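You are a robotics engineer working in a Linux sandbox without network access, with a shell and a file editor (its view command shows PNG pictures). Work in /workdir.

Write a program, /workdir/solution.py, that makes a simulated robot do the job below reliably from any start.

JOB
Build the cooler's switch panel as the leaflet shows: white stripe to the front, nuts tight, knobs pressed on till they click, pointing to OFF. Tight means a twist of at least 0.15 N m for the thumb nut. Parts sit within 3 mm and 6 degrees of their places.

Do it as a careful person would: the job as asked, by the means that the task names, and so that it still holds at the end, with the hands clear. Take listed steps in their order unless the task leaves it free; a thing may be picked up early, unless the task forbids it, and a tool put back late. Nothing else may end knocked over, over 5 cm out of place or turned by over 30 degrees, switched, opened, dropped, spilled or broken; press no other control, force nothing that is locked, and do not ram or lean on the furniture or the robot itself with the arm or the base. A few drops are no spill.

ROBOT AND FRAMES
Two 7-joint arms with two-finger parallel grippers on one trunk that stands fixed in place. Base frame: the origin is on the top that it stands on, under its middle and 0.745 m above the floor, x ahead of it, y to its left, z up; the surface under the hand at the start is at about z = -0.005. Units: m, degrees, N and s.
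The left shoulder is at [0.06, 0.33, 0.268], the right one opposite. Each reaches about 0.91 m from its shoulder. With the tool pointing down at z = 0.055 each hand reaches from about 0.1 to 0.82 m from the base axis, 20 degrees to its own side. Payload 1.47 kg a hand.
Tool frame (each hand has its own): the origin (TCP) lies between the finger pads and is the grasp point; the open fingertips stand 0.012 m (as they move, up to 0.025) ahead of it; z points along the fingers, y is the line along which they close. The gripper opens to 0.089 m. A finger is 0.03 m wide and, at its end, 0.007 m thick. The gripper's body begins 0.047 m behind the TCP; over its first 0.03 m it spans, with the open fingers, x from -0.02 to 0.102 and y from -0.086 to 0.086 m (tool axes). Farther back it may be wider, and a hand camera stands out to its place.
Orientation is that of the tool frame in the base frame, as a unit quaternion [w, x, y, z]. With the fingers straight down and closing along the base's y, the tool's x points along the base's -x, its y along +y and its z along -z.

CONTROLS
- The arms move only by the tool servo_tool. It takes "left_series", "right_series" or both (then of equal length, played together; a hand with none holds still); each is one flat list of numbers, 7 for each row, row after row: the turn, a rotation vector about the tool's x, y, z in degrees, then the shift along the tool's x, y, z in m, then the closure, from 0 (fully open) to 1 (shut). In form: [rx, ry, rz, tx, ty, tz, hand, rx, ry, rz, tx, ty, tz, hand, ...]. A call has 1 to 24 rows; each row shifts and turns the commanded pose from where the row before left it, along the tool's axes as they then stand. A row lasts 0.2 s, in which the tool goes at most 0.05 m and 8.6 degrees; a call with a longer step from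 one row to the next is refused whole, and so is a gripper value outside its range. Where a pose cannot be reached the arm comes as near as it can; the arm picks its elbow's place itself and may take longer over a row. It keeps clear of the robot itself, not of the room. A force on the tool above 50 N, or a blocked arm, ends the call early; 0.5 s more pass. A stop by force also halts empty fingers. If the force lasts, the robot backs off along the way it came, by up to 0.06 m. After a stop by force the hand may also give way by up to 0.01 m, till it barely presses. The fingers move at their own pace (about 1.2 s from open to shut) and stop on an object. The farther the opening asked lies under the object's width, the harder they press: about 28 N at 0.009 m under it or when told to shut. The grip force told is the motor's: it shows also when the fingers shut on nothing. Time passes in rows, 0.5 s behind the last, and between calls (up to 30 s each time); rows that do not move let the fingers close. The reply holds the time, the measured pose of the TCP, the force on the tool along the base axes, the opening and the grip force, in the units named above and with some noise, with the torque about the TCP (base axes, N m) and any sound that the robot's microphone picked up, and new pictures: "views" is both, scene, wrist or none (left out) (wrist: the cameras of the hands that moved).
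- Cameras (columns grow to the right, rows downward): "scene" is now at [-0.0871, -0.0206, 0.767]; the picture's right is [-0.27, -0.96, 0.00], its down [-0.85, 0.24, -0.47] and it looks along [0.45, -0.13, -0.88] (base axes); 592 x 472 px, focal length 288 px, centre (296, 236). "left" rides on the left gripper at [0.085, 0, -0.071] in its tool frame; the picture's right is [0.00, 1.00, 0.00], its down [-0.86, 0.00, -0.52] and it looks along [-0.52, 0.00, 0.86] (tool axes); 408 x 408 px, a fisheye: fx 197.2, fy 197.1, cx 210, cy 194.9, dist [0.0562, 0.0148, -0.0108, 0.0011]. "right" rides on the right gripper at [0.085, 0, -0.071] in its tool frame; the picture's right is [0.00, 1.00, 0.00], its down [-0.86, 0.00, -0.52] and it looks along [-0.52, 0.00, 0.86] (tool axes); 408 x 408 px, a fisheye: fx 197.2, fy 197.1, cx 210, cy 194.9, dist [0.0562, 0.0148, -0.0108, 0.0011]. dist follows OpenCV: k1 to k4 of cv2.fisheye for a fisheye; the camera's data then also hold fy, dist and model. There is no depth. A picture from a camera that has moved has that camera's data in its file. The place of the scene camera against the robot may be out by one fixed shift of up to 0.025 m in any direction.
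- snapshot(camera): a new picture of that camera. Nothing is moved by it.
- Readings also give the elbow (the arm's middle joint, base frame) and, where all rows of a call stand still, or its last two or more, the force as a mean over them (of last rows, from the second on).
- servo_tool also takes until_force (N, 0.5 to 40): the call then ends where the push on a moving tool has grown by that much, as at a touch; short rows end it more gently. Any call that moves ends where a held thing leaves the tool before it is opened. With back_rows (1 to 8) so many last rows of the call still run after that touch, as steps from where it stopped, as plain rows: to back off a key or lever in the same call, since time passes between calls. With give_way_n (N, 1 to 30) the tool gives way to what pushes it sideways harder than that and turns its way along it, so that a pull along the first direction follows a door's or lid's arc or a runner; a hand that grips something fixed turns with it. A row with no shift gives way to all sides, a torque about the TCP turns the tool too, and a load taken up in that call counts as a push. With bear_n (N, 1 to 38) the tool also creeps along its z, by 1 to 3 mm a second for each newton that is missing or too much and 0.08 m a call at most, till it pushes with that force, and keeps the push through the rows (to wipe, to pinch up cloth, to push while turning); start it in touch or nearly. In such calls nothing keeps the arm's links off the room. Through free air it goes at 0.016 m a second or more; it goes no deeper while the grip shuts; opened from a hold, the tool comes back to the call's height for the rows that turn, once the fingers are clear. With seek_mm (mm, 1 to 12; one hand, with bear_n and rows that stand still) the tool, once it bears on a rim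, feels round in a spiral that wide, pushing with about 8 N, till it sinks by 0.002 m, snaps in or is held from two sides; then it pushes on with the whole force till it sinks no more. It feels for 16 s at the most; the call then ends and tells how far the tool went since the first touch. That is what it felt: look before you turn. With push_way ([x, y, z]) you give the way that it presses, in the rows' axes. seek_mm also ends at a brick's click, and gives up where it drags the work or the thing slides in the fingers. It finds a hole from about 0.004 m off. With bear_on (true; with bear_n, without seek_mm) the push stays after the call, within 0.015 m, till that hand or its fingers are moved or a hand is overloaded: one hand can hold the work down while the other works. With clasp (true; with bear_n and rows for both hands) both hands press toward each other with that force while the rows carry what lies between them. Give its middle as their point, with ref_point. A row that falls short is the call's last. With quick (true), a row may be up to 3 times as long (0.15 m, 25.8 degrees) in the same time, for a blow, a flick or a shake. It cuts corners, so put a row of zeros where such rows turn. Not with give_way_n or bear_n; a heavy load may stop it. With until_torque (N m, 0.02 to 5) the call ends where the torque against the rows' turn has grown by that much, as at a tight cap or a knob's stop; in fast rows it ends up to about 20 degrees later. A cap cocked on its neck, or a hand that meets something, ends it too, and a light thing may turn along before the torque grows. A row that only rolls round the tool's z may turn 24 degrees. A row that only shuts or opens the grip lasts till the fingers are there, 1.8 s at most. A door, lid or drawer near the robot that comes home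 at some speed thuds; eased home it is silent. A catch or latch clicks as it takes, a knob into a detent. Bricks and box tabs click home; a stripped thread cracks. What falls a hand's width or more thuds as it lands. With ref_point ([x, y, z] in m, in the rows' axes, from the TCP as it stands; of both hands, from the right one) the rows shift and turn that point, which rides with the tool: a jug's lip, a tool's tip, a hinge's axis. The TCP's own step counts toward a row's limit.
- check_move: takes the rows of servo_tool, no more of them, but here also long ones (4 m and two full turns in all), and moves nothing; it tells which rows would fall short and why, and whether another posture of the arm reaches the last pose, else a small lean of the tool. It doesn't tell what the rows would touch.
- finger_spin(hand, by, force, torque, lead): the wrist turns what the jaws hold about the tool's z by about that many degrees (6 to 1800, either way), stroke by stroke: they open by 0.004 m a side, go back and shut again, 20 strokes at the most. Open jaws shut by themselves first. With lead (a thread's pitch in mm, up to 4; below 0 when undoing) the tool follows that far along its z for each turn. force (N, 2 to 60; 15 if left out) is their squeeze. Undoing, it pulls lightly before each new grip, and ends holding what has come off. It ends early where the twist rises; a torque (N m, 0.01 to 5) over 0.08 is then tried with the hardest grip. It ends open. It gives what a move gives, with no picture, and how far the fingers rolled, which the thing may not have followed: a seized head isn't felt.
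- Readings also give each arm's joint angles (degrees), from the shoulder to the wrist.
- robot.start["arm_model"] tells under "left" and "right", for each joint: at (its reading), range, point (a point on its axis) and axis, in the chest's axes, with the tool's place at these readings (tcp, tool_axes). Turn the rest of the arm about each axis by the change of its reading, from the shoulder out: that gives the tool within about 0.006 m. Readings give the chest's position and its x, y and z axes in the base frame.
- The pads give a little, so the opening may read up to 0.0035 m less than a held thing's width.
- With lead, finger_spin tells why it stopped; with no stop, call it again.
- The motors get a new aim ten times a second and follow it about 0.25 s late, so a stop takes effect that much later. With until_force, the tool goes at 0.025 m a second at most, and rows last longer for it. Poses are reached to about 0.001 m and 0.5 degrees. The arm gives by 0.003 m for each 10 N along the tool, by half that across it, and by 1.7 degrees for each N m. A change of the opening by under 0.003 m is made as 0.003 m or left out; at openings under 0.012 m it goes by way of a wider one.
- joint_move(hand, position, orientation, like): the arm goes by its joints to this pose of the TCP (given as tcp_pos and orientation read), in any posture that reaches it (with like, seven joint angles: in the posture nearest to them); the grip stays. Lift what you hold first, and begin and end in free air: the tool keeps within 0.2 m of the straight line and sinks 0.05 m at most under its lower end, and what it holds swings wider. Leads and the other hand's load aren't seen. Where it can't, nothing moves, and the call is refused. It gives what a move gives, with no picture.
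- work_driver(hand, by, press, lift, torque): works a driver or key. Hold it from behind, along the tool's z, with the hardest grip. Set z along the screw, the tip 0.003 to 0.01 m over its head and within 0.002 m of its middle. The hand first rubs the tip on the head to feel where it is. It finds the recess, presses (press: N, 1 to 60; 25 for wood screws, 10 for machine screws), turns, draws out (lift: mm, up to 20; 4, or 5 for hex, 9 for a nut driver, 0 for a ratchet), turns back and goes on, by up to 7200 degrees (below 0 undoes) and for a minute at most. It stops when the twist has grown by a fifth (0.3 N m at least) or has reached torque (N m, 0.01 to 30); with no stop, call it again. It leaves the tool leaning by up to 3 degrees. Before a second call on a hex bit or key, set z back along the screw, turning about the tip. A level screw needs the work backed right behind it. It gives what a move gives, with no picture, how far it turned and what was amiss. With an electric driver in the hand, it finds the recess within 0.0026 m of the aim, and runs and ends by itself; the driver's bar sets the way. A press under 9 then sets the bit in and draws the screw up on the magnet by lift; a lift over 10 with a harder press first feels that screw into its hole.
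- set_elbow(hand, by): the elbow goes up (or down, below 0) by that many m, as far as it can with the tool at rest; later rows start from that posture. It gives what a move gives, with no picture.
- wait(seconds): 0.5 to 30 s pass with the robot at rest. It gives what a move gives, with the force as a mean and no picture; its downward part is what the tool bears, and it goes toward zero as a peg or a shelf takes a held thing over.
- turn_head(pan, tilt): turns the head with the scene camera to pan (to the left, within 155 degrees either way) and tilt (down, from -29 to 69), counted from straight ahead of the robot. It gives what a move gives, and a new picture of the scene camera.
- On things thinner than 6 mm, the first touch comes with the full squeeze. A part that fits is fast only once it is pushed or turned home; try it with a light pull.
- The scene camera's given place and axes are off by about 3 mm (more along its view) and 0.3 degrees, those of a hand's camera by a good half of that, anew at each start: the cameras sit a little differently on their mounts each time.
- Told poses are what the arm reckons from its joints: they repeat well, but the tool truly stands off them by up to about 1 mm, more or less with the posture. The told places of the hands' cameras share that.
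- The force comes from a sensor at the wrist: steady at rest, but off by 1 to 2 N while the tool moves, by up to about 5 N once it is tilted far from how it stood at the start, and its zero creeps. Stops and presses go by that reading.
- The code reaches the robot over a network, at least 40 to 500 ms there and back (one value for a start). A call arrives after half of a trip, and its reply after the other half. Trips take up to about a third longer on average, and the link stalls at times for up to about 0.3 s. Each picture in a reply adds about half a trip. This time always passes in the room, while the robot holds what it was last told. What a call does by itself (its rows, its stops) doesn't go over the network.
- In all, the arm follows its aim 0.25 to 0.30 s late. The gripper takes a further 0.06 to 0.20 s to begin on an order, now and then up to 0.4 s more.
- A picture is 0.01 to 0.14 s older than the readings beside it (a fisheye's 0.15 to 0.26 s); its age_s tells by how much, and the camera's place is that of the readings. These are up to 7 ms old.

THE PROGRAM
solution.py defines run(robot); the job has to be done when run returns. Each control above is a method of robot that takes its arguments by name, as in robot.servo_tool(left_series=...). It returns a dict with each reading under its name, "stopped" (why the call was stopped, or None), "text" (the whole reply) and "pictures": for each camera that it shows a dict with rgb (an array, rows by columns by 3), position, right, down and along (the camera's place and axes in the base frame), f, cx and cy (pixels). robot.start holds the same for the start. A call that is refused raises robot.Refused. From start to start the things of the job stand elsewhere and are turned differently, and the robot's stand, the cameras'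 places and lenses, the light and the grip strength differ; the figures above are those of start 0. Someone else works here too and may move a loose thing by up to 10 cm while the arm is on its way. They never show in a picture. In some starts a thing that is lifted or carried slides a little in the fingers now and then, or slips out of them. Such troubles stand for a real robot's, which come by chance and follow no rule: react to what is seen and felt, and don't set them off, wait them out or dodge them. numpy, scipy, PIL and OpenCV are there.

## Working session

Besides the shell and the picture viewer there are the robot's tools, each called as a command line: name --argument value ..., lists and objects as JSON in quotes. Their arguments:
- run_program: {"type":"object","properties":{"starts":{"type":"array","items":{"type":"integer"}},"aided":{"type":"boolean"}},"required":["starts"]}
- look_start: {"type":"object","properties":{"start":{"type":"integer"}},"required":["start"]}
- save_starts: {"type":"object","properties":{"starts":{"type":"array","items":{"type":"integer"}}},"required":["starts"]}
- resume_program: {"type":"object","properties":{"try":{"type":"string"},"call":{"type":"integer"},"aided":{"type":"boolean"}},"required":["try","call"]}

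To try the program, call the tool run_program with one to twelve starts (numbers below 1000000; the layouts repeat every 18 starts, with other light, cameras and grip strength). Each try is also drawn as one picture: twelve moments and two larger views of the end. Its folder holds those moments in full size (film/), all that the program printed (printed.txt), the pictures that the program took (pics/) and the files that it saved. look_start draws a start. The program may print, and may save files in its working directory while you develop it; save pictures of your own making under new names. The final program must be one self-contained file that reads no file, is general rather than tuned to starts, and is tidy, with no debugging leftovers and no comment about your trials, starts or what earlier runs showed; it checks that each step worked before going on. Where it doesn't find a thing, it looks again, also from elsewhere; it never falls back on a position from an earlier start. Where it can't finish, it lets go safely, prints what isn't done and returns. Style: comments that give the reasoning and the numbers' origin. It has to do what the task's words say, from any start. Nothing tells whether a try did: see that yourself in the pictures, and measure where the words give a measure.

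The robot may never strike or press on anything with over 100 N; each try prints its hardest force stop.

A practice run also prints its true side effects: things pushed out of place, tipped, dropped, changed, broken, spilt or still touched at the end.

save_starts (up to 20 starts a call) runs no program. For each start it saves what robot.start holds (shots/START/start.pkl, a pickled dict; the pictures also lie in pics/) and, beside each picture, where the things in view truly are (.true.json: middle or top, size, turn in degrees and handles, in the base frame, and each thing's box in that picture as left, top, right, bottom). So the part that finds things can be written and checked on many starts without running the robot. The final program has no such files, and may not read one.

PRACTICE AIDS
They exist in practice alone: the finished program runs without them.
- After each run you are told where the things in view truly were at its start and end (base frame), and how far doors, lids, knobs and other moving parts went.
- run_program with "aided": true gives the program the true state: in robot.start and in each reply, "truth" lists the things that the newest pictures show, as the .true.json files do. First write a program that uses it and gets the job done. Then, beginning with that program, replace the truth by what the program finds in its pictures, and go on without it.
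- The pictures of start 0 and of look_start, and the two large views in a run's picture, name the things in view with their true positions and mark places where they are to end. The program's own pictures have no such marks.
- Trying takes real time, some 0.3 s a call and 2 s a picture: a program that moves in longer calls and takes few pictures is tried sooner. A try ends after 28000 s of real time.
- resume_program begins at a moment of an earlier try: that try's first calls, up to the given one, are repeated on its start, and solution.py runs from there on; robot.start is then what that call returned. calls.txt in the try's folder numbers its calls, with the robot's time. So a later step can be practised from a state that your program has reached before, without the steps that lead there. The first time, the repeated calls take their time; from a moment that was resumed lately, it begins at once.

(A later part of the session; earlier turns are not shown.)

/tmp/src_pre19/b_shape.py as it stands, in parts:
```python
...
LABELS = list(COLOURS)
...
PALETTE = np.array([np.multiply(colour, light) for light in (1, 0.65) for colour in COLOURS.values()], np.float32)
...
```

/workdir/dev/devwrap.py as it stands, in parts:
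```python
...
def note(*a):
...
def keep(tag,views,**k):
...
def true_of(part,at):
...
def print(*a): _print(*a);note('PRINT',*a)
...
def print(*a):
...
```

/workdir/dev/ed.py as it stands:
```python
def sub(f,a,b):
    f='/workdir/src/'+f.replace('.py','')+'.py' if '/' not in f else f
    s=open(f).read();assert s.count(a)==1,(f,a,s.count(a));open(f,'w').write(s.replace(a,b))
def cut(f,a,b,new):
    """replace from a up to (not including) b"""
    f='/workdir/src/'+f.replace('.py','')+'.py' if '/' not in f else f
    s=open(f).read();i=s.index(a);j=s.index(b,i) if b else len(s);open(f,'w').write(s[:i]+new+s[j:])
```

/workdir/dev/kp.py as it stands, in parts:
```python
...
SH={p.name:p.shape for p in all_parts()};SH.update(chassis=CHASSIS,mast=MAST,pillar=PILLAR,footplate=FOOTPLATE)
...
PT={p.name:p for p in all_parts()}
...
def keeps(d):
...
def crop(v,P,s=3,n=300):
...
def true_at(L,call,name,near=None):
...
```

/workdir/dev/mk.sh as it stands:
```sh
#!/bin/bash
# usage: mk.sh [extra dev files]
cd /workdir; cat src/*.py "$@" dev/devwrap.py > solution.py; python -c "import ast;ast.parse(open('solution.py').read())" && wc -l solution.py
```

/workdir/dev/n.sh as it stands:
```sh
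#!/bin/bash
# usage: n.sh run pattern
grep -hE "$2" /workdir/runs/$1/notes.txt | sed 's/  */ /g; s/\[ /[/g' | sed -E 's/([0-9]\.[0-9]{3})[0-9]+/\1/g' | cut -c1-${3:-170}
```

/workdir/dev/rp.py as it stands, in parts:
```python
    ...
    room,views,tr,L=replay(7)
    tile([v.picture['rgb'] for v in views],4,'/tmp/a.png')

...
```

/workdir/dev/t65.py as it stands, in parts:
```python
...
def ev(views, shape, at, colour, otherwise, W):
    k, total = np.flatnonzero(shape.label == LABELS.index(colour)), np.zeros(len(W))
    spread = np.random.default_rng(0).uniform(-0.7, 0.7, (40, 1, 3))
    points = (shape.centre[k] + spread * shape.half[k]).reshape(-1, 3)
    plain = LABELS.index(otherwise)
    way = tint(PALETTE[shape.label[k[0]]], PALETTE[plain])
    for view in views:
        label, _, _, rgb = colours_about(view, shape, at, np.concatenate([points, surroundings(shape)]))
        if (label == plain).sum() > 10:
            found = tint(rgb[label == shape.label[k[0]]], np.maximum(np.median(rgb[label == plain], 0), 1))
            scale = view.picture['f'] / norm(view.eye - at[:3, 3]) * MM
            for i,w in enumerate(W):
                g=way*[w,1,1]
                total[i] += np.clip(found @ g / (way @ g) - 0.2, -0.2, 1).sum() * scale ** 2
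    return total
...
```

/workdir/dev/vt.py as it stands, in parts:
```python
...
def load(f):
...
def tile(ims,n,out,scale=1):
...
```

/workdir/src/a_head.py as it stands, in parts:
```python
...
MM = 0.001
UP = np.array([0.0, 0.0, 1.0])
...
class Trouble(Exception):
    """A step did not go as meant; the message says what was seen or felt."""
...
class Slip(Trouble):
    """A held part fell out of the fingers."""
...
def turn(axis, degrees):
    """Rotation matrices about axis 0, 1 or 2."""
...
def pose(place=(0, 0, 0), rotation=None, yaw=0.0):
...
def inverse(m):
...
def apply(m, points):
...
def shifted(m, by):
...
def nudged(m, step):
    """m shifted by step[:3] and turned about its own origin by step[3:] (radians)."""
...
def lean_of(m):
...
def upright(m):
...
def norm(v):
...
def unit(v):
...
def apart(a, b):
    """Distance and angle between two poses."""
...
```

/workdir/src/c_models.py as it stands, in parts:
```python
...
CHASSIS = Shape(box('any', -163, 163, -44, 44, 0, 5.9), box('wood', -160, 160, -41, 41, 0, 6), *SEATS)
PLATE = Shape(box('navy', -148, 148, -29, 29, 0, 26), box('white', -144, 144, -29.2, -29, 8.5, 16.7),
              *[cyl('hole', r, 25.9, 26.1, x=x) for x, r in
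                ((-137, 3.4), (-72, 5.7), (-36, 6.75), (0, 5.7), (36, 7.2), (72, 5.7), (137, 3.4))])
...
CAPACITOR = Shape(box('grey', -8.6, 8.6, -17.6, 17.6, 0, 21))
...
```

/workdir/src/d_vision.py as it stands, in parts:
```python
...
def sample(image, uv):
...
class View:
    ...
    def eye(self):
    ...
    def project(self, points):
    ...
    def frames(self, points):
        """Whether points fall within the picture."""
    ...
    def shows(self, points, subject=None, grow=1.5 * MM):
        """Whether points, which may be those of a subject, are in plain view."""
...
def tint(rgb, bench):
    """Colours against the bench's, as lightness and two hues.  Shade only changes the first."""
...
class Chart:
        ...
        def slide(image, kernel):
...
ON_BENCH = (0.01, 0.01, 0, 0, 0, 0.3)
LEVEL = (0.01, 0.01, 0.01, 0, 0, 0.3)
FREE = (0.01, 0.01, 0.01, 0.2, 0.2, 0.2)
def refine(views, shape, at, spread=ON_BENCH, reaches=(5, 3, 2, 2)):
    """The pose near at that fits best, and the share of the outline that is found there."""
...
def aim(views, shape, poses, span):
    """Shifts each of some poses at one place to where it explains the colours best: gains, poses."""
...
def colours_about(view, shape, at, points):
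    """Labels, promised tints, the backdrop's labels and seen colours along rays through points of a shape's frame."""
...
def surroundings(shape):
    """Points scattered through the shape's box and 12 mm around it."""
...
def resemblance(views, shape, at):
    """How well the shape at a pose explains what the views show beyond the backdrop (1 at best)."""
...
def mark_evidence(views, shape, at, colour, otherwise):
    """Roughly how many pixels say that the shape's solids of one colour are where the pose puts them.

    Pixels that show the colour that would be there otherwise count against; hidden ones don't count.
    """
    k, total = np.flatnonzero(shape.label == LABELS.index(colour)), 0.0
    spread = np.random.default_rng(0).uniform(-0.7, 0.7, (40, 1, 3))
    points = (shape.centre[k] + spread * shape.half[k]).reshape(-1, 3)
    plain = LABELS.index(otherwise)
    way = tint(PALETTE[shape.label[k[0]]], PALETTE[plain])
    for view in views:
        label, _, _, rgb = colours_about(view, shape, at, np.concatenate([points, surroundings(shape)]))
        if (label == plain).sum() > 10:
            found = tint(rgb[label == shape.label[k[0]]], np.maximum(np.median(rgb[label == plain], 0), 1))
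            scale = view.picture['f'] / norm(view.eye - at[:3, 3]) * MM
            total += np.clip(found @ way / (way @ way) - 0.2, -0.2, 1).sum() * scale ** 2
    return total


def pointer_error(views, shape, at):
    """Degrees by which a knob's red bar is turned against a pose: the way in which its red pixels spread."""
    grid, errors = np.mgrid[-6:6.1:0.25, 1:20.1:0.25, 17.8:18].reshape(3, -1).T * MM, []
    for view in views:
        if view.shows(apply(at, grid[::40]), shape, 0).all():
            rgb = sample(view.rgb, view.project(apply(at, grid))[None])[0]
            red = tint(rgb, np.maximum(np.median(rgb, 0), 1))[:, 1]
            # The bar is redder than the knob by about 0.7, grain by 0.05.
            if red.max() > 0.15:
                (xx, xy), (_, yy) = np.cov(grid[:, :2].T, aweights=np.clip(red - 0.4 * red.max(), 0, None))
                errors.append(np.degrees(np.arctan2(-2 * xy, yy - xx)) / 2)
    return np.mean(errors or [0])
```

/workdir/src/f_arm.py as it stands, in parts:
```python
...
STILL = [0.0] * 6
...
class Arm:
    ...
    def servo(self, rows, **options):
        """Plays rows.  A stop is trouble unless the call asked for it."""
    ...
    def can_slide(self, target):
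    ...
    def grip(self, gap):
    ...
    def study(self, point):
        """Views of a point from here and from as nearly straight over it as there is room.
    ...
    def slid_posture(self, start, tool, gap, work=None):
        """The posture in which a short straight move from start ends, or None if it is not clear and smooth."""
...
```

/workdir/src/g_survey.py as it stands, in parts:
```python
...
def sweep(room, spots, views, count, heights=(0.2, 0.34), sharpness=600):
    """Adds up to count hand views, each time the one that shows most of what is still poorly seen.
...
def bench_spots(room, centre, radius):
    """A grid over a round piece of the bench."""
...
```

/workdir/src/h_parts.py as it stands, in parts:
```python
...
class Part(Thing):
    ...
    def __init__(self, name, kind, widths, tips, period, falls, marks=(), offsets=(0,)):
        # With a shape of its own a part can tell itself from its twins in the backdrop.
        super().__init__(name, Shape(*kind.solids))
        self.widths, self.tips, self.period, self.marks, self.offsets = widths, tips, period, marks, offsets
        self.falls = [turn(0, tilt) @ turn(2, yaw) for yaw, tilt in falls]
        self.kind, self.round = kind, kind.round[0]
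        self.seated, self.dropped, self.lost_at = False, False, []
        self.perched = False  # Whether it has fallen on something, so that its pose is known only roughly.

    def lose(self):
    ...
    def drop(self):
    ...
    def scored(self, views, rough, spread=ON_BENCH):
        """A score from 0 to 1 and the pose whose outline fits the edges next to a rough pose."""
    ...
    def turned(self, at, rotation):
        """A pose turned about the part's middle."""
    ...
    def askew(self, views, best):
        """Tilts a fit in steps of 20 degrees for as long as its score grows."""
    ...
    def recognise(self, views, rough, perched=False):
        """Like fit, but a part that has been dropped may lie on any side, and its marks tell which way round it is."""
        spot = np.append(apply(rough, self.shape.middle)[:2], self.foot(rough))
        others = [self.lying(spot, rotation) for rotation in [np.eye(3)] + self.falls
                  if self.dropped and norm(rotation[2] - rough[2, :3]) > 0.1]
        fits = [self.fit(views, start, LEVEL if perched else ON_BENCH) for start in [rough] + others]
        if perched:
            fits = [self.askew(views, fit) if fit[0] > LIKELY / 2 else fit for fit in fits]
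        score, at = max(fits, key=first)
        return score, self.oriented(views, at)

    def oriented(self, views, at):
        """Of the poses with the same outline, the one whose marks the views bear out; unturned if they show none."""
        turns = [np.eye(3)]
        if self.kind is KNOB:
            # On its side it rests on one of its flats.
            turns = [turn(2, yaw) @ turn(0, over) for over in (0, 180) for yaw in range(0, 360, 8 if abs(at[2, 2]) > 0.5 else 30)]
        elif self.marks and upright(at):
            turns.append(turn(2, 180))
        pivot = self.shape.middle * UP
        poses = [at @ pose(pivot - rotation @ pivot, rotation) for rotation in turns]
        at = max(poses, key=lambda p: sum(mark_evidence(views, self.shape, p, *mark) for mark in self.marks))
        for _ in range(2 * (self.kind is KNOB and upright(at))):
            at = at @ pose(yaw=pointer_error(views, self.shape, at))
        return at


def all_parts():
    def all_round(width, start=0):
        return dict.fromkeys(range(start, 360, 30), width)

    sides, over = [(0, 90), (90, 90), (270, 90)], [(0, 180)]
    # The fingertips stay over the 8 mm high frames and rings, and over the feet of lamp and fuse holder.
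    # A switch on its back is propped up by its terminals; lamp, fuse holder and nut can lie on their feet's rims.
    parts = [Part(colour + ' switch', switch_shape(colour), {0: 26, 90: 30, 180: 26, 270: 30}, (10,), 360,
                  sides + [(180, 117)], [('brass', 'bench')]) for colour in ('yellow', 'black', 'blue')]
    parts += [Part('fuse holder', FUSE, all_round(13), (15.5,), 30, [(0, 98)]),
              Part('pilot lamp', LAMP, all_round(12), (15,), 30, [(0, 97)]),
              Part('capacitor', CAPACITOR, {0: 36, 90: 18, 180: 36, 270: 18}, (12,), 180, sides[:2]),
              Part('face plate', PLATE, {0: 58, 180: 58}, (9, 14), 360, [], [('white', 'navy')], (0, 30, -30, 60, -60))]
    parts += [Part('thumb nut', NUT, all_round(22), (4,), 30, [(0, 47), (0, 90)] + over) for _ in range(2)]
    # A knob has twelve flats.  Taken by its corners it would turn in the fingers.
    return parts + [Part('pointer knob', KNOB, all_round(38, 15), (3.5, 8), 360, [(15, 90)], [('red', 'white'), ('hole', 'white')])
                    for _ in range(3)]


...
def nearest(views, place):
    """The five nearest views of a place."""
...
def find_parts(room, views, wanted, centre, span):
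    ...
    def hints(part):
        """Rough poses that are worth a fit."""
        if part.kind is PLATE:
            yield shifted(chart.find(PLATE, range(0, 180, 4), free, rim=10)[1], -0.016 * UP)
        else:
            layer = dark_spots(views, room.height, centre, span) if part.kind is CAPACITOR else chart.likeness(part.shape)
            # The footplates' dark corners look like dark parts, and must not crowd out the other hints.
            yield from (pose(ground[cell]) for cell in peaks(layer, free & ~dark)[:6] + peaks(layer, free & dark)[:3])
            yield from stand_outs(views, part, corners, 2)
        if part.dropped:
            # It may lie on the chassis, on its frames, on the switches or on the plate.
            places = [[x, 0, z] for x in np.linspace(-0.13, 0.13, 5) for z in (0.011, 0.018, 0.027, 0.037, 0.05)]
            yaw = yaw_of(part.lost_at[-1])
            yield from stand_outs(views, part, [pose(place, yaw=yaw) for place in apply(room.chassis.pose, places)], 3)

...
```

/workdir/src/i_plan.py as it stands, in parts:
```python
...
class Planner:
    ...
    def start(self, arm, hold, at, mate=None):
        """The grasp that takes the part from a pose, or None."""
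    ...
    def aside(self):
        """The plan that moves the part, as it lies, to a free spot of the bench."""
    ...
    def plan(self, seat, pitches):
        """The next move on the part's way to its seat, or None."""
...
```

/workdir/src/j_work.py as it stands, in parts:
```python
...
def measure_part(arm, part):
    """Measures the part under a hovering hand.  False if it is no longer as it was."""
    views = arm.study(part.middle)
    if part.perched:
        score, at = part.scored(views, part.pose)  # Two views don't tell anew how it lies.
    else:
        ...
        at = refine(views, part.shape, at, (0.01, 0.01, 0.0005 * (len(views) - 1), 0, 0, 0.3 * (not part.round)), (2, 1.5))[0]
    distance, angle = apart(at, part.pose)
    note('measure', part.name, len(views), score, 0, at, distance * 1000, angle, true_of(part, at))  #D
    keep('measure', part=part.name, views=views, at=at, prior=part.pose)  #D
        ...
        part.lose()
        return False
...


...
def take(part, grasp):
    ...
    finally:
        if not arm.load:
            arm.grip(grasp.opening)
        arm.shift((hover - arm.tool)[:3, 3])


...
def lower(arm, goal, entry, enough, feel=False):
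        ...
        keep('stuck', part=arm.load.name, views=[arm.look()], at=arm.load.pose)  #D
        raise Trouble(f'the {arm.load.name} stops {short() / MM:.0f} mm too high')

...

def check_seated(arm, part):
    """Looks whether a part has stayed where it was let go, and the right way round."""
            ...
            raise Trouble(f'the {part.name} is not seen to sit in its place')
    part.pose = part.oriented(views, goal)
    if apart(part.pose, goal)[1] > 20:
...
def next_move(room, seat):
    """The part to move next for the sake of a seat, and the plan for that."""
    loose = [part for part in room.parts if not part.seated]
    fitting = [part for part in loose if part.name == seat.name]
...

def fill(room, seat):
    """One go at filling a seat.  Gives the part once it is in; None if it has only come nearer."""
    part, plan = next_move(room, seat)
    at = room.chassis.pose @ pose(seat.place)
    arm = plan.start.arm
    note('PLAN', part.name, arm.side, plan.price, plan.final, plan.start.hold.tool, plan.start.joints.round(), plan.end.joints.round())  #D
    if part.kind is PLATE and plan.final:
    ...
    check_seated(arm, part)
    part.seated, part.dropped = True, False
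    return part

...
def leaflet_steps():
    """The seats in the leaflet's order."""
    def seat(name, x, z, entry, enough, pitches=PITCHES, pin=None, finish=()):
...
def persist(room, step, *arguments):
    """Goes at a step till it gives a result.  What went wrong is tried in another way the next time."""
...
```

```bash
cd /workdir/dev; cat > t64.py <<'EOF'
from kp import *
out=[]
for d in sorted(glob.glob('/workdir/runs/02[23]_*')):
    L,K=keeps(d.split('/')[-1])
    ks=[k for k in K if k['tag']=='seat' and k['part']=='face plate']
    for j in range(0,len(ks),2):
        k=ks[j];V=[v for k in ks[j:j+2] for v in k['views']];ch=[t.pose for t in V[0].neighbours if t.name=='chassis'][0];ch=refine(V,CHASSIS,ch,LEVEL,(4,2,1.5))[0]
        for s in leaflet_steps()[:6]:
            p=PT[s.name];at=ch@pose(s.place);t=true_at(L,k['call'],s.name)
            s0=p.scored(V,at,FREE);s1=p.askew(V,s0)
            out.append((s.name,t['tilt']<4 and norm((t['centre']-apply(at,p.shape.middle)))<0.004,s0[0],s1[0]-s0[0],apart(s1[1],at)[1] if not p.round else lean_of(s1[1]),1000*norm(apply(s1[1],p.shape.high*UP)-apply(at,p.shape.high*UP)),t['tilt'],d[-8:]))
for n in dict.fromkeys(x[0] for x in out):
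    a=np.array([x[2:6] for x in out if x[0]==n and x[1]]);print(n,len(a),np.percentile(a,[0,50,100],axis=0).T.round(2).tolist())
for x in out:
    if not x[1]: print(x[0],np.round(x[2:7],2),x[7])
EOF
time python t64.py
```

```text
yellow switch 29 [[0.36, 0.44, 0.5], [0.0, 0.0, 0.15], [0.33, 2.4, 17.26], [0.05, 1.35, 5.58]]
black switch 29 [[0.25, 0.46, 0.54], [0.0, 0.0, 0.08], [0.29, 0.91, 6.63], [0.36, 1.05, 4.23]]
blue switch 26 [[0.38, 0.49, 0.64], [0.0, 0.0, 0.14], [0.32, 1.38, 14.52], [0.2, 1.17, 5.91]]
fuse holder 29 [[0.0, 0.52, 0.67], [0.0, 0.0, 0.66], [0.49, 1.99, 11.35], [0.5, 1.76, 7.93]]
pilot lamp 26 [[0.0, 0.54, 0.63], [0.0, 0.0, 0.56], [0.63, 3.29, 7.81], [0.44, 1.2, 2.93]]
capacitor 28 [[0.28, 0.47, 0.69], [0.0, 0.17, 0.36], [2.22, 6.72, 45.27], [0.67, 1.97, 27.93]]
capacitor [  0.48   0.23   4.98   1.12 180.  ] _start80
blue switch [ 0.39  0.    2.02  2.73 20.  ] start102
pilot lamp [ 0.25  0.    4.22  2.87 45.  ] start102
blue switch [ 0.35  0.05 15.46  4.48 18.  ] start102
pilot lamp [ 0.27  0.    3.63  2.04 68.  ] start102
blue switch [ 0.21  0.08 16.55  7.4  16.  ] start102
pilot lamp [ 0.25  0.    5.45  2.56 68.  ] start102
real	1m46.700s
user	1m46.216s
sys	0m0.540s
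```

```bash
cd /workdir/dev; cat > t62.py <<'EOF'
from kp import *
ims=[]
for d in ['022_start80','023_start93','023_start99','022_start86']:
    L,K=keeps(d);C=[]
    for k in K:
        if k['part']=='capacitor':
            t=true_at(L,k['call'],'capacitor');P=np.array(t['centre'])
            for v in k['views']:
                if v.frames(P[None])[0] and k['tag']!='seat' and 0.35<norm(unit(v.eye-P)[:2]): C.append((norm(v.eye-P),v,P,t['tilt']))
    C.sort(key=first)
    for _,v,P,tl in C[:4]:
        im=crop(v,P,5*norm(v.eye-P)/0.2,240)[0];cv2.putText(im,f'{d[-2:]} tilt {tl}',(2,14),0,0.5,(255,255,0));ims.append(im)
tile(ims,4,'/tmp/a.png')
EOF
python t62.py
```

```text
(no output)
```

View /tmp/a.png

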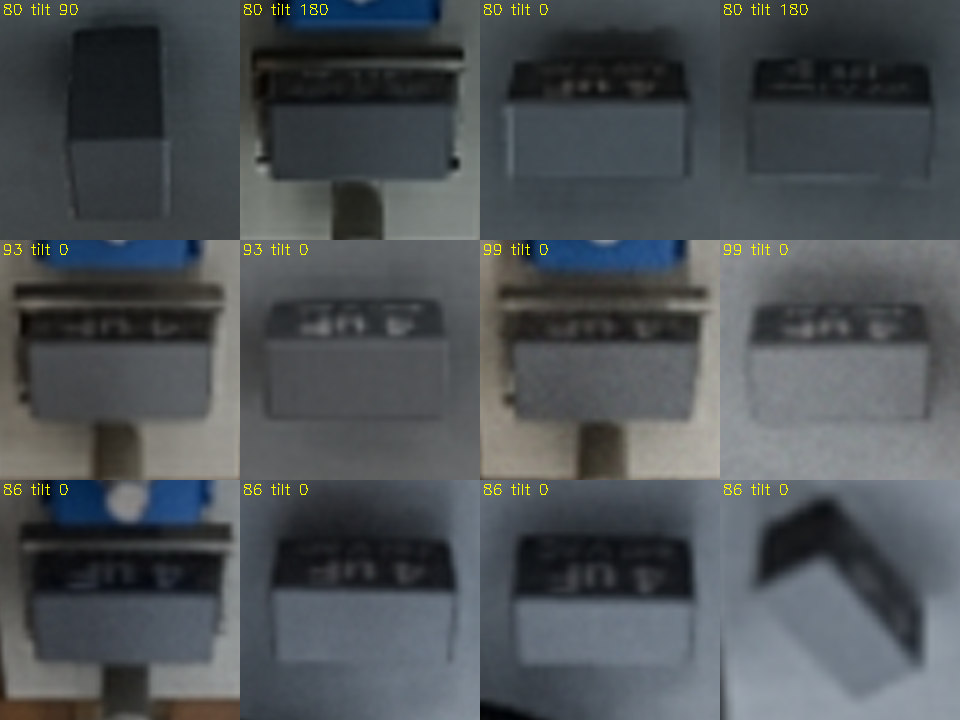

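```bash
cd /workdir/dev; cat > t66.py <<'EOF'
from kp import *
def lettering(views, shape, at):
    total = 0.0
    for view in views:
        x, _, _ = unit(apply(inverse(at), view.eye))
        grid = apply(at, np.moveaxis(np.mgrid[:1, -10:10.1:0.5, Z0:Z1][:, 0], 0, -1) * MM + np.sign(x) * shape.high * [1, 0, 0])
        if abs(x) > 0.25 and view.shows(grid[::20, ::2].reshape(-1, 3), shape).all():
            grey = np.log(np.abs(sample(view.rgb, view.project(grid))).mean(-1) + 10)
            total += grey.std(0).mean() * abs(x)
    return total
D=[]
for d in sorted(glob.glob('/workdir/runs/02[0-3]_*')):
    L,K=keeps(d.split('/')[-1])
    for k in K:
        if k['tag'] not in('measure','search'): continue
        t=true_at(L,k['call'],'capacitor')
        if not t or t['tilt'] not in (0,180) or t['foot_top_z'][0]>0.003 or k['part']!='capacitor': continue
        at=t['T'] if t['tilt']==0 else PT['capacitor'].turned(t['T'],t['T'][:3,:3]@turn(1,180)@t['T'][:3,:3].T)
        V=nearest(k['views'],at[:3,3]);at=refine(V,SH['capacitor'],shifted(at,-0.0015*UP),ON_BENCH,(3,2,2))[0]
        D.append((V,at,k['tag'],d[-11:],t['tilt']))
for Z0,Z1 in ((12,18),(14,19),(10,16)):
    R=np.array([(lettering(V,SH['capacitor'],at),lettering(V,SH['capacitor'],at@pose([0,0,0.021],turn(1,180)))) for V,at,*_ in D])
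    ok=R[:,0]>0;print(Z0,len(R),ok.sum(),np.sort((R[ok,0]/np.maximum(R[ok,1],1e-6))).round(2)[:14],np.median(R[ok],0).round(3))
EOF
time python t66.py
```

```text
12 64 55 [0.83 1.08 1.13 1.23 1.23 1.41 1.64 1.68 1.72 1.77 1.78 1.79 1.81 1.83] [0.071 0.034]
14 64 55 [0.78 0.96 1.05 1.1  1.38 1.42 1.47 1.5  1.67 1.67 1.73 1.73 1.76 1.78] [0.069 0.032]
10 64 55 [0.89 1.03 1.06 1.07 1.13 1.21 1.29 1.34 1.36 1.38 1.4  1.4  1.4  1.41] [0.066 0.045]
real	0m9.405s
user	0m8.066s
sys	0m1.319s
```

```bash
cd /workdir/dev; cat > /tmp/e.py <<'EOF'
import sys; sys.path.insert(0,'/workdir/dev')
from ed import *
sub('d_vision', """    way = tint(PALETTE[shape.label[k[0]]], PALETTE[plain])
""", """    promised = tint(PALETTE[shape.label[k[0]]], PALETTE[plain])
    way = promised * [0.3, 1, 1]  # Lightness counts less than hue, or a shadow would pass for brass.
""")
sub('d_vision', "found @ way / (way @ way) - 0.2", "found @ way / (promised @ way) - 0.2")
sub('d_vision', '''def pointer_error(views, shape, at):''', '''def lettering(views, shape, at):
    """How patchy the capacitor's long sides look 12 to 17 mm over its foot, where its large print is."""
    total = 0.0
    for view in views:
        facing = unit(apply(inverse(at), view.eye))[0]
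        band = np.moveaxis(np.mgrid[:1, -10:10.1:0.5, 12:18][:, 0], 0, -1) * MM
        band = apply(at, band + np.sign(facing) * shape.high * [1, 0, 0])
        if abs(facing) > 0.25 and view.shows(band[::20, ::2].reshape(-1, 3), shape).all():
            total += abs(facing) * np.log(np.abs(sample(view.rgb, view.project(band))).mean(-1) + 10).std(0).mean()
    return total


def cradle_filled(views, shape, at):
    """Whether the capacitor's place looks bluer than the cream deck around it.

    The grey capacitor is bluer by about 0.08, or by 0 in a burnt-out picture; the bare cradle is yellower by 0.03.
    """
    hues = []
    for view in views:
        label, _, behind, rgb = colours_about(view, shape, at, surroundings(shape))
        own, deck = rgb[label > 0], rgb[(label == 0) & (behind == LABELS.index('cream'))]
        if min(len(own), len(deck)) > 20:
            hues.append(tint(np.median(own, 0), np.percentile(deck, 75, 0))[2])
    return bool(hues) and np.mean(hues) < 0.015


def pointer_error(views, shape, at):''')
cut('h_parts', "        return score, self.oriented(views, at)", "        turns = [np.eye(3)]\n", '''        return score, self.oriented(views, at, rough)

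    def evidence(self, views, at):
        """How well the views bear out the part's marks at a pose; 0 if they don't show their places."""
        if self.kind is CAPACITOR:
            return lettering(views, self.shape, at)
        return sum(mark_evidence(views, self.shape, at, *mark) for mark in self.marks)

    def oriented(self, views, at, expected=None):
        """Of the poses with the same outline, the one whose marks are seen; failing that, the one most as expected."""
''')
sub('h_parts', """        elif self.marks and upright(at):
            turns.append(turn(2, 180))
""", """        elif self.marks and upright(at):
            turns.append(turn(2, 180))
        elif self.kind is CAPACITOR and self.dropped:
            turns.append(turn(1, 180))
""")
sub('h_parts', "key=lambda p: sum(mark_evidence(views, self.shape, p, *mark) for mark in self.marks))",
    "key=lambda p: (self.evidence(views, p), -apart(p, at if expected is None else expected)[1]))")
sub('h_parts', "180, sides[:2])", "180, sides + over)")
sub('h_parts', """        self.seated, self.dropped, self.lost_at = False, False, []
""", """        self.seat, self.jams = None, 0  # Where it sits, and how often it has stuck on its way there.
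        self.dropped, self.lost_at = False, []
""")
sub('j_work', """    distance, angle = apart(at, part.pose)
    note('measure'""", """    if part.kind is PLATE:
        # Its stripe shows only from aside.
        at = part.oriented([arm.study(apply(at, [0, y, 0]))[-1] for y in (-0.07, 0.07)], at)
    distance, angle = apart(at, part.pose)
    note('measure'""")
sub('j_work', """        at = part.oriented([arm.study(apply(at, [0, y, 0]))[-1] for y in (-0.07, 0.07)], at)
""", """        aside = [arm.study(apply(at, [0, y, 0]))[-1] for y in (-0.07, 0.07)]
        note('stripe', part.evidence(aside, at), part.evidence(aside, at @ pose(yaw=180)))  #D
        at = part.oriented(aside, at)
""")
sub('j_work', """        if not arm.load:
            arm.grip(grasp.opening)
""", """        if arm.gap < 3 * MM:
            part.lose()  # It has been moved, or it was a look-alike.
        if not arm.load:
            arm.grip(grasp.opening)
""")
sub('j_work', """        raise Trouble(f'the {arm.load.name} stops""", """        arm.load.jams += 1
        raise Trouble(f'the {arm.load.name} stops""")
cut('j_work', "def check_seated(arm, part):", "    part.pose = part.oriented(views, goal)", '''def look_round(room, spots, count):
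    """Close views of some spots on the chassis from several sides."""
    return sweep(room, spots, [], count, (0.14, 0.2), 1300)


def is_there(views, part):
    """Whether the views show a part in its seat.  There it resembles itself by 0.55 or more."""
    if part.kind is CAPACITOR:
        return cradle_filled(views, part.shape, part.pose)
    return resemblance(views, part.shape, part.pose) > 0.4


def check_seated(arm, part):
    """Looks whether a part has stayed where it was let go, and the right way round."""
    goal, views = part.pose, arm.study(part.middle)
    note('sits', part.name, resemblance(views, part.shape, goal), is_there(views, part), true_of(part, goal))  #D
    keep('sits', part=part.name, views=views, at=goal, prior=goal)  #D
    if not is_there(views, part):
        views = look_round(arm.room, bench_spots(arm.room, part.middle, 0.05), 3)
        if not is_there(views, part):
            part.drop()
            raise Trouble(f'the {part.name} is not seen to sit in its place')
    part.dropped = False
''')
sub('j_work', "if not part.seated]", "if not part.seat]")
sub('j_work', "    part.seated, part.dropped = True, False\n", "    part.seat = seat\n")
sub('j_work', '''def fill(room, seat):''', '''def redo_worst(room):
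    """Takes out the part that looks least like sitting right, and sets it in anew."""
    inside = [part for part in room.parts if part.seat]
    views = look_round(room, np.array([part.middle for part in inside]), 5)
    # An upset part scores about 0.25 less than one that sits right.  Each suspect gets its turn.
    note('suspects', [part.scored(nearest(views, part.middle), part.pose)[0] for part in inside])  #D
    part = min(inside, key=lambda p: p.scored(nearest(views, p.middle), p.pose)[0] + 0.25 * p.redone)
    seat, part.seat = part.seat, None
    part.dropped, part.perched, part.redone = True, True, part.redone + 1
    persist(room, fill, seat)


def fill(room, seat):''')
sub('j_work', """    at = room.chassis.pose @ pose(seat.place)
    arm = plan.start.arm
""", """    if part.kind is PLATE and part.jams > 1:
        # Once may be bad aim.  Twice means that something under the plate has been upset.
        part.jams = 1
        return redo_worst(room)
    arm, at = plan.start.arm, room.chassis.pose @ pose(seat.place)
""")
sub('h_parts', """        self.seat, self.jams = None, 0  # Where it sits, and how often it has stuck on its way there.
        self.dropped, self.lost_at = False, []
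""", """        self.seat, self.dropped, self.lost_at = None, False, []
        self.jams, self.redone = 0, 0  # How often it has stuck on its way in, and how often been taken out again.
""")
EOF
python /tmp/e.py; grep -n "seated" ../src/*.py drop.py; cat > upset.py <<'EOF'


# ---- development only: leave an inner part badly seated, and tumble the capacitor
_lower=lower;_take=take;_cs=check_seated;_U={}
def _init(room):
    if not _U:
        _U['rng']=rng=np.random.default_rng(int(abs(room.chassis.pose[0,3])*1e7));_U['bad']=room.parts[rng.integers(5)];_U['cap']=room.parts[5];_U['skip']=None
def take(part,grasp):
    _take(part,grasp);arm=grasp.arm;_init(arm.room)
    if part is _U['cap']:
        _U['cap']=None;t=nudged(arm.tool,np.r_[0,0,0.05,unit(_U['rng'].normal(size=2))*0.55,0])
        if arm.slid_posture(arm.joints,t,arm.gap) is not None and arm.can_slide(t): arm.slide(t)
        note('LETGO',part.name,arm.tool);arm.load=None
        arm.grip(arm.gap+0.006);arm.servo([STILL]*3);arm.grip(0);part.drop();raise Slip(f'(test) {part.name}')
def lower(arm,goal,entry,enough,feel=False):
    if feel and arm.load is _U['bad']:
        _U['skip'],_U['bad']=arm.load,None;note('UPSET',arm.load.name)
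        return _lower(arm,shifted(goal,arm.room.chassis.pose[:3,1]*_U['rng'].choice([-1,1])*0.005),entry,9*MM)
    return _lower(arm,goal,entry,enough,feel)
def check_seated(arm,part):
    if part is _U['skip']: _U['skip']=None;part.pose[2,3]=arm.room.chassis.pose[2,3]+0.011;return
    return _cs(arm,part)
_ls=leaflet_steps
def leaflet_steps(): return _ls()[:7]
EOF
./mk.sh dev/upset.py
```

```text
../src/j_work.py:158:def check_seated(arm, part):
../src/j_work.py:261:    check_seated(arm, part)
../src/j_work.py:271:    """Brings the handiest hand over a seated part: gives that arm and its tool's pose at the part."""
2216 solution.py
```

run_program --starts '[104,105,106,107,108,109,110,111]' --aided true

```text
start 104: the program ran to its end; ended at 836 s after 531 calls; force stops 0; side effects: none; picture: runs/024_start104/film.png
truly, at the start (base frame, m): blue switch middle [0.095, -0.182, 0.018], turned -44.0 degrees; black switch middle [0.053, 0.158, 0.018], turned -156.0 degrees; yellow switch middle [0.187, -0.049, 0.018], turned -41.0 degrees; capacitor middle [0.067, -0.078, 0.009], turned 154.0 degrees; pilot lamp middle [0.256, -0.24, 0.014], turned 126.0 degrees; fuse holder middle [0.126, 0.021, 0.014], turned -122.0 degrees; face plate middle [0.35, -0.123, 0.011], turned -45.0 degrees; thumb nut middle [0.513, -0.233, 0.005], turned 23.0 degrees; thumb nut middle [0.596, -0.315, 0.005], turned 30.0 degrees; pointer knob middle [0.488, -0.305, 0.007], turned -73.0 degrees; pointer knob middle [0.527, -0.432, 0.007], turned -115.0 degrees; pointer knob middle [0.658, -0.463, 0.007], turned -12.0 degrees; panel leaflet middle [0.565, 0.002, 0.131], turned -50.0 degrees; panel chassis middle [0.308, -0.216, 0.029], turned -49.0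 degrees
truly, at the end (base frame, m): blue switch middle [0.264, -0.157, 0.029], turned -49.0 degrees; black switch middle [0.311, -0.212, 0.029], turned -49.0 degrees; yellow switch middle [0.358, -0.266, 0.029], turned -49.0 degrees; pilot lamp middle [0.284, -0.188, 0.025], turned -133.0 degrees; fuse holder middle [0.331, -0.242, 0.025], turned 158.0 degrees; face plate middle [0.308, -0.215, 0.022], turned -49.0 degrees; pointer knob middle [0.488, -0.305, 0.007], turned -73.0 degrees; pointer knob middle [0.527, -0.432, 0.007], turned -115.0 degrees; pointer knob middle [0.658, -0.463, 0.007], turned -12.0 degrees
The panel is built.

start 105: the program ran to its end; ended at 480 s after 307 calls; force stops 0; side effects: none; picture: runs/024_start105/film.png
truly, at the start (base frame, m): blue switch middle [0.187, -0.034, 0.018], turned -104.0 degrees; black switch middle [0.023, -0.115, 0.018], turned 176.0 degrees; yellow switch middle [0.137, -0.118, 0.018], turned -82.0 degrees; capacitor middle [0.253, -0.098, 0.009], turned -27.0 degrees; pilot lamp middle [0.066, -0.031, 0.014], turned -77.0 degrees; fuse holder middle [0.133, -0.278, 0.014], turned 52.0 degrees; face plate middle [0.462, -0.237, 0.011], turned 136.0 degrees; thumb nut middle [0.542, -0.409, 0.005], turned 29.0 degrees; thumb nut middle [0.619, -0.397, 0.005], turned 17.0 degrees; pointer knob middle [0.385, -0.5, 0.007], turned -13.0 degrees; pointer knob middle [0.55, -0.476, 0.007], turned -92.0 degrees; pointer knob middle [0.611, -0.515, 0.007], turned -44.0 degrees; panel leaflet middle [0.606, -0.133, 0.131], turned -50.0 degrees; panel chassis middle [0.327, -0.272, 0.029], turned -51.0 degrees
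truly, at the end (base frame, m): blue switch middle [0.285, -0.214, 0.029], turned -51.0 degrees; black switch middle [0.33, -0.27, 0.029], turned -51.0 degrees; yellow switch middle [0.376, -0.326, 0.029], turned -51.0 degrees; pilot lamp middle [0.298, -0.251, 0.022], turned -105.0 degrees; fuse holder middle [0.35, -0.301, 0.025], turned 91.0 degrees; face plate middle [0.327, -0.272, 0.022], turned -51.0 degrees; thumb nut middle [0.542, -0.409, 0.005], turned 29.0 degrees; thumb nut middle [0.619, -0.397, 0.005], turned 17.0 degrees; pointer knob middle [0.385, -0.5, 0.007], turned -13.0 degrees; pointer knob middle [0.55, -0.476, 0.007], turned -92.0 degrees; pointer knob middle [0.611, -0.515, 0.007], turned -44.0 degrees
The panel is built.

start 106: the program ran to its end; ended at 1278 s after 647 calls; force stops 0; side effects: none; picture: runs/024_start106/film.png
truly, at the start (base frame, m): blue switch middle [0.434, 0.509, 0.019], turned -145.0 degrees; black switch middle [0.723, 0.473, 0.019], turned -144.0 degrees; yellow switch middle [0.58, 0.341, 0.019], turned -151.0 degrees; capacitor middle [0.602, 0.264, 0.01], turned -152.0 degrees; pilot lamp middle [0.357, 0.407, 0.015], turned 60.0 degrees; fuse holder middle [0.457, 0.651, 0.015], turned -94.0 degrees; face plate middle [0.439, 0.135, 0.012], turned 43.0 degrees; thumb nut middle [0.236, 0.049, 0.006], turned -31.0 degrees; thumb nut middle [0.232, -0.077, 0.006], turned -8.0 degrees; pointer knob middle [0.114, 0.154, 0.008], turned -75.0 degrees; pointer knob middle [0.152, 0.015, 0.008], turned -148.0 degrees; pointer knob middle [0.103, -0.057, 0.008], turned -93.0 degrees; panel leaflet middle [0.606, 0.037, 0.132], turned -132.0 degrees; panel chassis middle [0.359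, 0.262, 0.03], turned -132.0 degrees
truly, at the end (base frame, m): blue switch middle [0.41, 0.313, 0.03], turned -132.0 degrees; black switch middle [0.362, 0.26, 0.03], turned -132.0 degrees; yellow switch middle [0.315, 0.207, 0.03], turned -132.0 degrees; capacitor middle [0.434, 0.344, 0.021], turned 48.0 degrees; pilot lamp middle [0.384, 0.289, 0.026], turned 78.0 degrees; fuse holder middle [0.342, 0.23, 0.023], turned -106.0 degrees; face plate middle [0.36, 0.262, 0.023], turned 48.0 degrees; thumb nut middle [0.236, 0.049, 0.006], turned -31.0 degrees; thumb nut middle [0.232, -0.077, 0.006], turned -8.0 degrees; pointer knob middle [0.114, 0.154, 0.008], turned -75.0 degrees; pointer knob middle [0.152, 0.015, 0.008], turned -148.0 degrees; pointer knob middle [0.103, -0.057, 0.008], turned -93.0 degrees; panel chassis middle [0.36, 0.262, 0.03], turned -132.0 degrees; panel leaflet middle [0.606, 0.037, 0.132], turned -132.0 degrees
The panel is built.

start 107: the program ran to its end; ended at 900 s after 506 calls; force stops 0; side effects: none; picture: runs/024_start107/film.png
truly, at the start (base frame, m): blue switch middle [0.287, -0.109, 0.015], turned -55.0 degrees; black switch middle [0.186, -0.006, 0.015], turned 69.0 degrees; yellow switch middle [0.177, -0.137, 0.015], turned 148.0 degrees; capacitor middle [0.394, -0.249, 0.006], turned -48.0 degrees; pilot lamp middle [0.367, -0.196, 0.011], turned 180.0 degrees; fuse holder middle [0.235, -0.083, 0.011], turned -51.0 degrees; face plate middle [0.295, -0.347, 0.008], turned -93.0 degrees; thumb nut middle [0.38, -0.513, 0.002], turned -38.0 degrees; thumb nut middle [0.382, -0.593, 0.002], turned 111.0 degrees; pointer knob middle [0.141, -0.541, 0.004], turned -29.0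 degrees; pointer knob middle [0.164, -0.635, 0.004], turned -111.0 degrees; pointer knob middle [0.317, -0.639, 0.004], turned 123.0 degrees; panel leaflet middle [0.534, -0.312, 0.128], turned -94.0 degrees
truly, at the end (base frame, m): blue switch middle [0.223, -0.261, 0.026], turned -95.0 degrees; black switch middle [0.218, -0.333, 0.026], turned -94.0 degrees; yellow switch middle [0.212, -0.405, 0.026], turned -95.0 degrees; pilot lamp middle [0.225, -0.298, 0.019], turned 116.0 degrees; fuse holder middle [0.211, -0.369, 0.022], turned -85.0 degrees; face plate middle [0.214, -0.334, 0.019], turned -94.0 degrees; thumb nut middle [0.38, -0.513, 0.002], turned -38.0 degrees; thumb nut middle [0.382, -0.593, 0.002], turned 111.0 degrees; pointer knob middle [0.141, -0.541, 0.004], turned -29.0 degrees; pointer knob middle [0.164, -0.635, 0.004], turned -111.0 degrees; pointer knob middle [0.317, -0.639, 0.004], turned 123.0 degrees
The panel is built.

start 108: the program ran to its end; ended at 1298 s after 647 calls; force stops 0; side effects: none; picture: runs/024_start108/film.png
truly, at the start (base frame, m): blue switch middle [0.057, -0.129, 0.017], turned -38.0 degrees; black switch middle [0.157, 0.031, 0.017], turned 91.0 degrees; yellow switch middle [0.215, -0.022, 0.017], turned 100.0 degrees; capacitor middle [0.263, 0.204, 0.007], turned 14.0 degrees; pilot lamp middle [0.139, -0.088, 0.012], turned 14.0 degrees; fuse holder middle [0.125, -0.023, 0.013], turned -141.0 degrees; face plate middle [0.41, -0.101, 0.01], turned -47.0 degrees; thumb nut middle [0.523, -0.268, 0.004], turned 109.0 degrees; thumb nut middle [0.549, -0.355, 0.004], turned 61.0 degrees; pointer knob middle [0.439, -0.429, 0.006], turned -90.0 degrees; pointer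 knob middle [0.505, -0.527, 0.006], turned -93.0 degrees; pointer knob middle [0.686, -0.517, 0.006], turned -7.0 degrees; panel leaflet middle [0.546, 0.038, 0.13], turned -44.0 degrees; panel chassis middle [0.351, -0.242, 0.027], turned -43.0 degrees
truly, at the end (base frame, m): blue switch middle [0.301, -0.189, 0.028], turned -43.0 degrees; black switch middle [0.354, -0.238, 0.028], turned -43.0 degrees; yellow switch middle [0.407, -0.287, 0.028], turned -43.0 degrees; pilot lamp middle [0.325, -0.217, 0.023], turned 31.0 degrees; fuse holder middle [0.378, -0.265, 0.024], turned -154.0 degrees; face plate middle [0.352, -0.24, 0.021], turned -43.0 degrees; thumb nut middle [0.523, -0.268, 0.004], turned 109.0 degrees; thumb nut middle [0.549, -0.355, 0.004], turned 61.0 degrees; pointer knob middle [0.439, -0.429, 0.006], turned -90.0 degrees; pointer knob middle [0.505, -0.527, 0.006], turned -93.0 degrees; pointer knob middle [0.686, -0.517, 0.006], turned -7.0 degrees
The panel is built.

start 109: the program ran to its end; ended at 883 s after 499 calls; force stops 0; side effects: none; picture: runs/024_start109/film.png
truly, at the start (base frame, m): blue switch middle [0.151, 0.249, 0.011], turned -55.0 degrees; black switch middle [0.256, 0.291, 0.011], turned 91.0 degrees; yellow switch middle [0.096, 0.142, 0.011], turned 40.0 degrees; capacitor middle [0.111, 0.044, 0.001], turned 104.0 degrees; pilot lamp middle [0.295, 0.227, 0.006], turned 152.0 degrees; fuse holder middle [0.258, 0.339, 0.007], turned 112.0 degrees; face plate middle [0.351, 0.024, 0.004], turned -89.0 degrees; thumb nut middle [0.346, -0.288, -0.002], turned 14.0 degrees; thumb nut middle [0.367, -0.373, -0.002], turned 21.0 degrees; pointer knob middle [0.365, -0.199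, 0.0], turned -64.0 degrees; pointer knob middle [0.268, -0.285, 0.0], turned -104.0 degrees; pointer knob middle [0.207, -0.423, 0.0], turned -67.0 degrees; panel leaflet middle [0.522, -0.178, 0.123], turned -88.0 degrees; panel chassis middle [0.252, -0.069, 0.021], turned -86.0 degrees
truly, at the end (base frame, m): blue switch middle [0.251, 0.002, 0.022], turned -86.0 degrees; black switch middle [0.255, -0.069, 0.022], turned -86.0 degrees; yellow switch middle [0.26, -0.142, 0.022], turned -86.0 degrees; pilot lamp middle [0.249, -0.034, 0.017], turned -174.0 degrees; fuse holder middle [0.254, -0.106, 0.018], turned 134.0 degrees; face plate middle [0.252, -0.07, 0.015], turned -86.0 degrees; thumb nut middle [0.346, -0.288, -0.002], turned 14.0 degrees; thumb nut middle [0.367, -0.373, -0.002], turned 21.0 degrees; pointer knob middle [0.365, -0.199, 0.0], turned -64.0 degrees; pointer knob middle [0.268, -0.285, 0.0], turned -104.0 degrees; pointer knob middle [0.207, -0.423, 0.0], turned -67.0 degrees
The panel is built.

start 110: the program ran to its end; ended at 830 s after 477 calls; force stops 0; side effects: none; picture: runs/024_start110/film.png
truly, at the start (base frame, m): blue switch middle [0.379, 0.303, 0.013], turned -69.0 degrees; black switch middle [0.23, 0.457, 0.013], turned 66.0 degrees; yellow switch middle [0.286, 0.302, 0.013], turned 97.0 degrees; capacitor middle [0.344, 0.41, 0.003], turned -101.0 degrees; pilot lamp middle [0.456, 0.154, 0.008], turned 101.0 degrees; fuse holder middle [0.274, 0.558, 0.009], turned 118.0 degrees; face plate middle [0.357, 0.085, 0.006], turned -96.0 degrees; thumb nut middle [0.403, -0.098, 0.0], turned -100.0 degrees; thumb nut middle [0.429, -0.176, 0.0], turned -32.0 degrees;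 pointer knob middle [0.297, -0.131, 0.002], turned -41.0 degrees; pointer knob middle [0.106, -0.165, 0.002], turned -142.0 degrees; pointer knob middle [0.135, -0.25, 0.002], turned -72.0 degrees; panel leaflet middle [0.583, 0.142, 0.125], turned -93.0 degrees; panel chassis middle [0.25, 0.099, 0.023], turned -92.0 degrees
truly, at the end (base frame, m): blue switch middle [0.255, 0.17, 0.024], turned -92.0 degrees; black switch middle [0.252, 0.098, 0.024], turned -92.0 degrees; yellow switch middle [0.25, 0.026, 0.024], turned -92.0 degrees; capacitor middle [0.253, 0.209, 0.014], turned 88.0 degrees; pilot lamp middle [0.25, 0.134, 0.019], turned 38.0 degrees; fuse holder middle [0.247, 0.062, 0.02], turned -13.0 degrees; face plate middle [0.249, 0.097, 0.017], turned -93.0 degrees; thumb nut middle [0.403, -0.098, 0.0], turned -100.0 degrees; thumb nut middle [0.429, -0.176, 0.0], turned -32.0 degrees; pointer knob middle [0.297, -0.131, 0.002], turned -41.0 degrees; pointer knob middle [0.106, -0.165, 0.002], turned -142.0 degrees; pointer knob middle [0.135, -0.25, 0.002], turned -72.0 degrees
The panel is built.

start 111: the program ran to its end; ended at 497 s after 308 calls; force stops 0; side effects: none; picture: runs/024_start111/film.png
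truly, at the start (base frame, m): blue switch middle [0.194, -0.023, 0.019], turned 48.0 degrees; black switch middle [0.076, -0.133, 0.019], turned -100.0 degrees; yellow switch middle [0.207, -0.107, 0.019], turned -114.0 degrees; capacitor middle [0.214, 0.064, 0.009], turned 65.0 degrees; pilot lamp middle [0.062, 0.117, 0.014], turned 142.0 degrees; fuse holder middle [0.108, -0.183, 0.015], turned 173.0 degrees; face plate middle [0.383, -0.138, 0.011], turned -54.0 degrees; thumb nut middle [0.52, -0.285, 0.006], turned 50.0 degrees; thumb nut middle [0.636, -0.382, 0.006], turned 13.0 degrees; pointer knob middle [0.576, -0.359, 0.008], turned -48.0 degrees; pointer knob middle [0.429, -0.54, 0.008], turned -61.0 degrees; pointer knob middle [0.603, -0.487, 0.008], turned -61.0 degrees; panel chassis middle [0.355, -0.258, 0.029], turned -49.0 degrees; panel leaflet middle [0.55, -0.024, 0.131], turned -39.0 degrees
truly, at the end (base frame, m): blue switch middle [0.312, -0.202, 0.03], turned -49.0 degrees; black switch middle [0.359, -0.256, 0.03], turned -49.0 degrees; yellow switch middle [0.405, -0.311, 0.03], turned -49.0 degrees; pilot lamp middle [0.326, -0.238, 0.022], turned -18.0 degrees; fuse holder middle [0.38, -0.286, 0.026], turned -177.0 degrees; face plate middle [0.356, -0.259, 0.023], turned -49.0 degrees; thumb nut middle [0.52, -0.285, 0.006], turned 50.0 degrees; thumb nut middle [0.636, -0.382, 0.006], turned 13.0 degrees; pointer knob middle [0.576, -0.359, 0.008], turned -48.0 degrees; pointer knob middle [0.429, -0.54, 0.008], turned -61.0 degrees; pointer knob middle [0.603, -0.487, 0.008], turned -61.0 degrees
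The panel is built.
```

```bash
cd /workdir/dev; ./n.sh 024_start106 "face plate|stripe|suspects|UPSET|PRINT" 150 | grep -v cand | head -70; grep -h stripe ../runs/024_*/notes.txt | awk '{printf "%d/%d ", $3,$4}'
```

```text
[42/48#19] found face plate 0.548 <[439. 134.4 -1.2] y-137.7 l0.0> T[0.1 0.5 0.2 y-179.3 l0]
[231/234#110] PRINT Trying again: the blue switch stops 5 mm too high.
[330/306#169] UPSET fuse holder
[390/356#207] PRINT Trying again: no hand can bring what looks like the capacitor to its seat.
[406/371#215] PRINT Trying again: no hand can bring what looks like the capacitor to its seat.
[487/425#255] PRINT Trying again: (test) capacitor.
[658/609#322] PRINT Trying again: the capacitor stops 6 mm too high.
[746/680#364] PRINT Trying again: the capacitor stops 7 mm too high.
[835/754#411] PRINT Trying again: the capacitor stops 7 mm too high.
[1021/895#512] PRINT Trying again: the capacitor slipped out of the fingers.
[1076/935#536] PRINT Trying again: the right arm has no clear way.
[1199/1032#605] PLAN face plate right 16.77 True <[0. 0. 30.4] y-180.0 l180.0> [52. 31. -1. 93. 1. 56. 8.] [62. 45. 2. 69. -2. 65. 16.]
[1238/1057#625] stripe -0.244 -3.097
[1238/1057#625] measure face plate 2 0.415 0 <[439. 134.6 -1.9] y-137.6 l0.0> 0.745 0.110 T[0.1 0.4 0.9 y-179.4 l0]
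[1247/1062#630] grip face plate 0.058 [0.444 -0.317 -1.010] [-1.1 0.5 0.9]
[1276/1093#647] sits face plate 0.667 True T[0.4 -0.3 0.5 y-179.9 l0]
[1276/1094#647] PRINT The panel is built.
27/-7 27/-7 30/-7 0/0 0/-3 21/-7 16/-7 28/-7 17/-6 25/-7 26/-7 30/-6 26/-7 24/-7 30/-7 28/-7 25/-7 28/-7 
```

```bash
cd /workdir/dev; grep -l "stripe 0 0\|stripe -\?0\.[0-9]* -\?0\.[0-9]*$" ../runs/024_*/notes.txt; grep -n "def replay2" -A22 rp.py lib.py | head -50; cat > t62.py <<'EOF'
from kp import *
L,K=keeps('024_start106');ims=[]
for i,(n,k,r) in list(enumerate(L))[617:626]:
    for s,p in r.get('pictures',{}).items(): ims.append(np.array(p['rgb']))
ims=[ims[1],ims[3]] if len(ims)>3 else ims
for i,(n,k,r) in list(enumerate(L))[:19]:
    for s,p in r.get('pictures',{}).items():
        if s!='scene': ims.append(np.array(p['rgb']))
tile([cv2.resize(i,(340,340),interpolation=cv2.INTER_AREA) for i in ims[:12]],4,'/tmp/a.png')
EOF
python t62.py
```

```text
../runs/024_start105/notes.txt
rp.py:43:def replay2(d):
rp.py-44-    L=logof(d);n=int(re.search(r'#(\d+)\] chassis',open(f'/workdir/runs/{d}/notes.txt').read())[1]);tr=truths(L[:n+12]);L=L[:n]
rp.py-45-    rb=R(L[0][2]);heads=[r for c,k,r in L if c=='turn_head'];rb.turn_head=lambda **k:heads.pop(0);room=Room(rb);first_look(rb,room)
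rp.py-46-    views=[room.view(a.picture,a) for a in room.arms]
rp.py-47-    for _,k,r in L[1:]:
rp.py-48-        if 'left_tcp_pos' not in r: continue
rp.py-49-        for a in room.arms: a.read(r)
rp.py-50-        for a in room.arms:
rp.py-51-            if a.side in r.get('pictures',{}): views.append(room.view(r['pictures'][a.side],a))
rp.py-52-    return room,views,tr,L
rp.py-53-def room_at(d,call):
rp.py-54-    room,views,tr,_=replay2(d);measure_bench(room,views);L=logof(d)
rp.py-55-    r=next(r for _,_,r in L[:call][::-1] if 'left_tcp_pos' in r)
rp.py-56-    for a in room.arms: a.read(r)
rp.py-57-    return room,L
```

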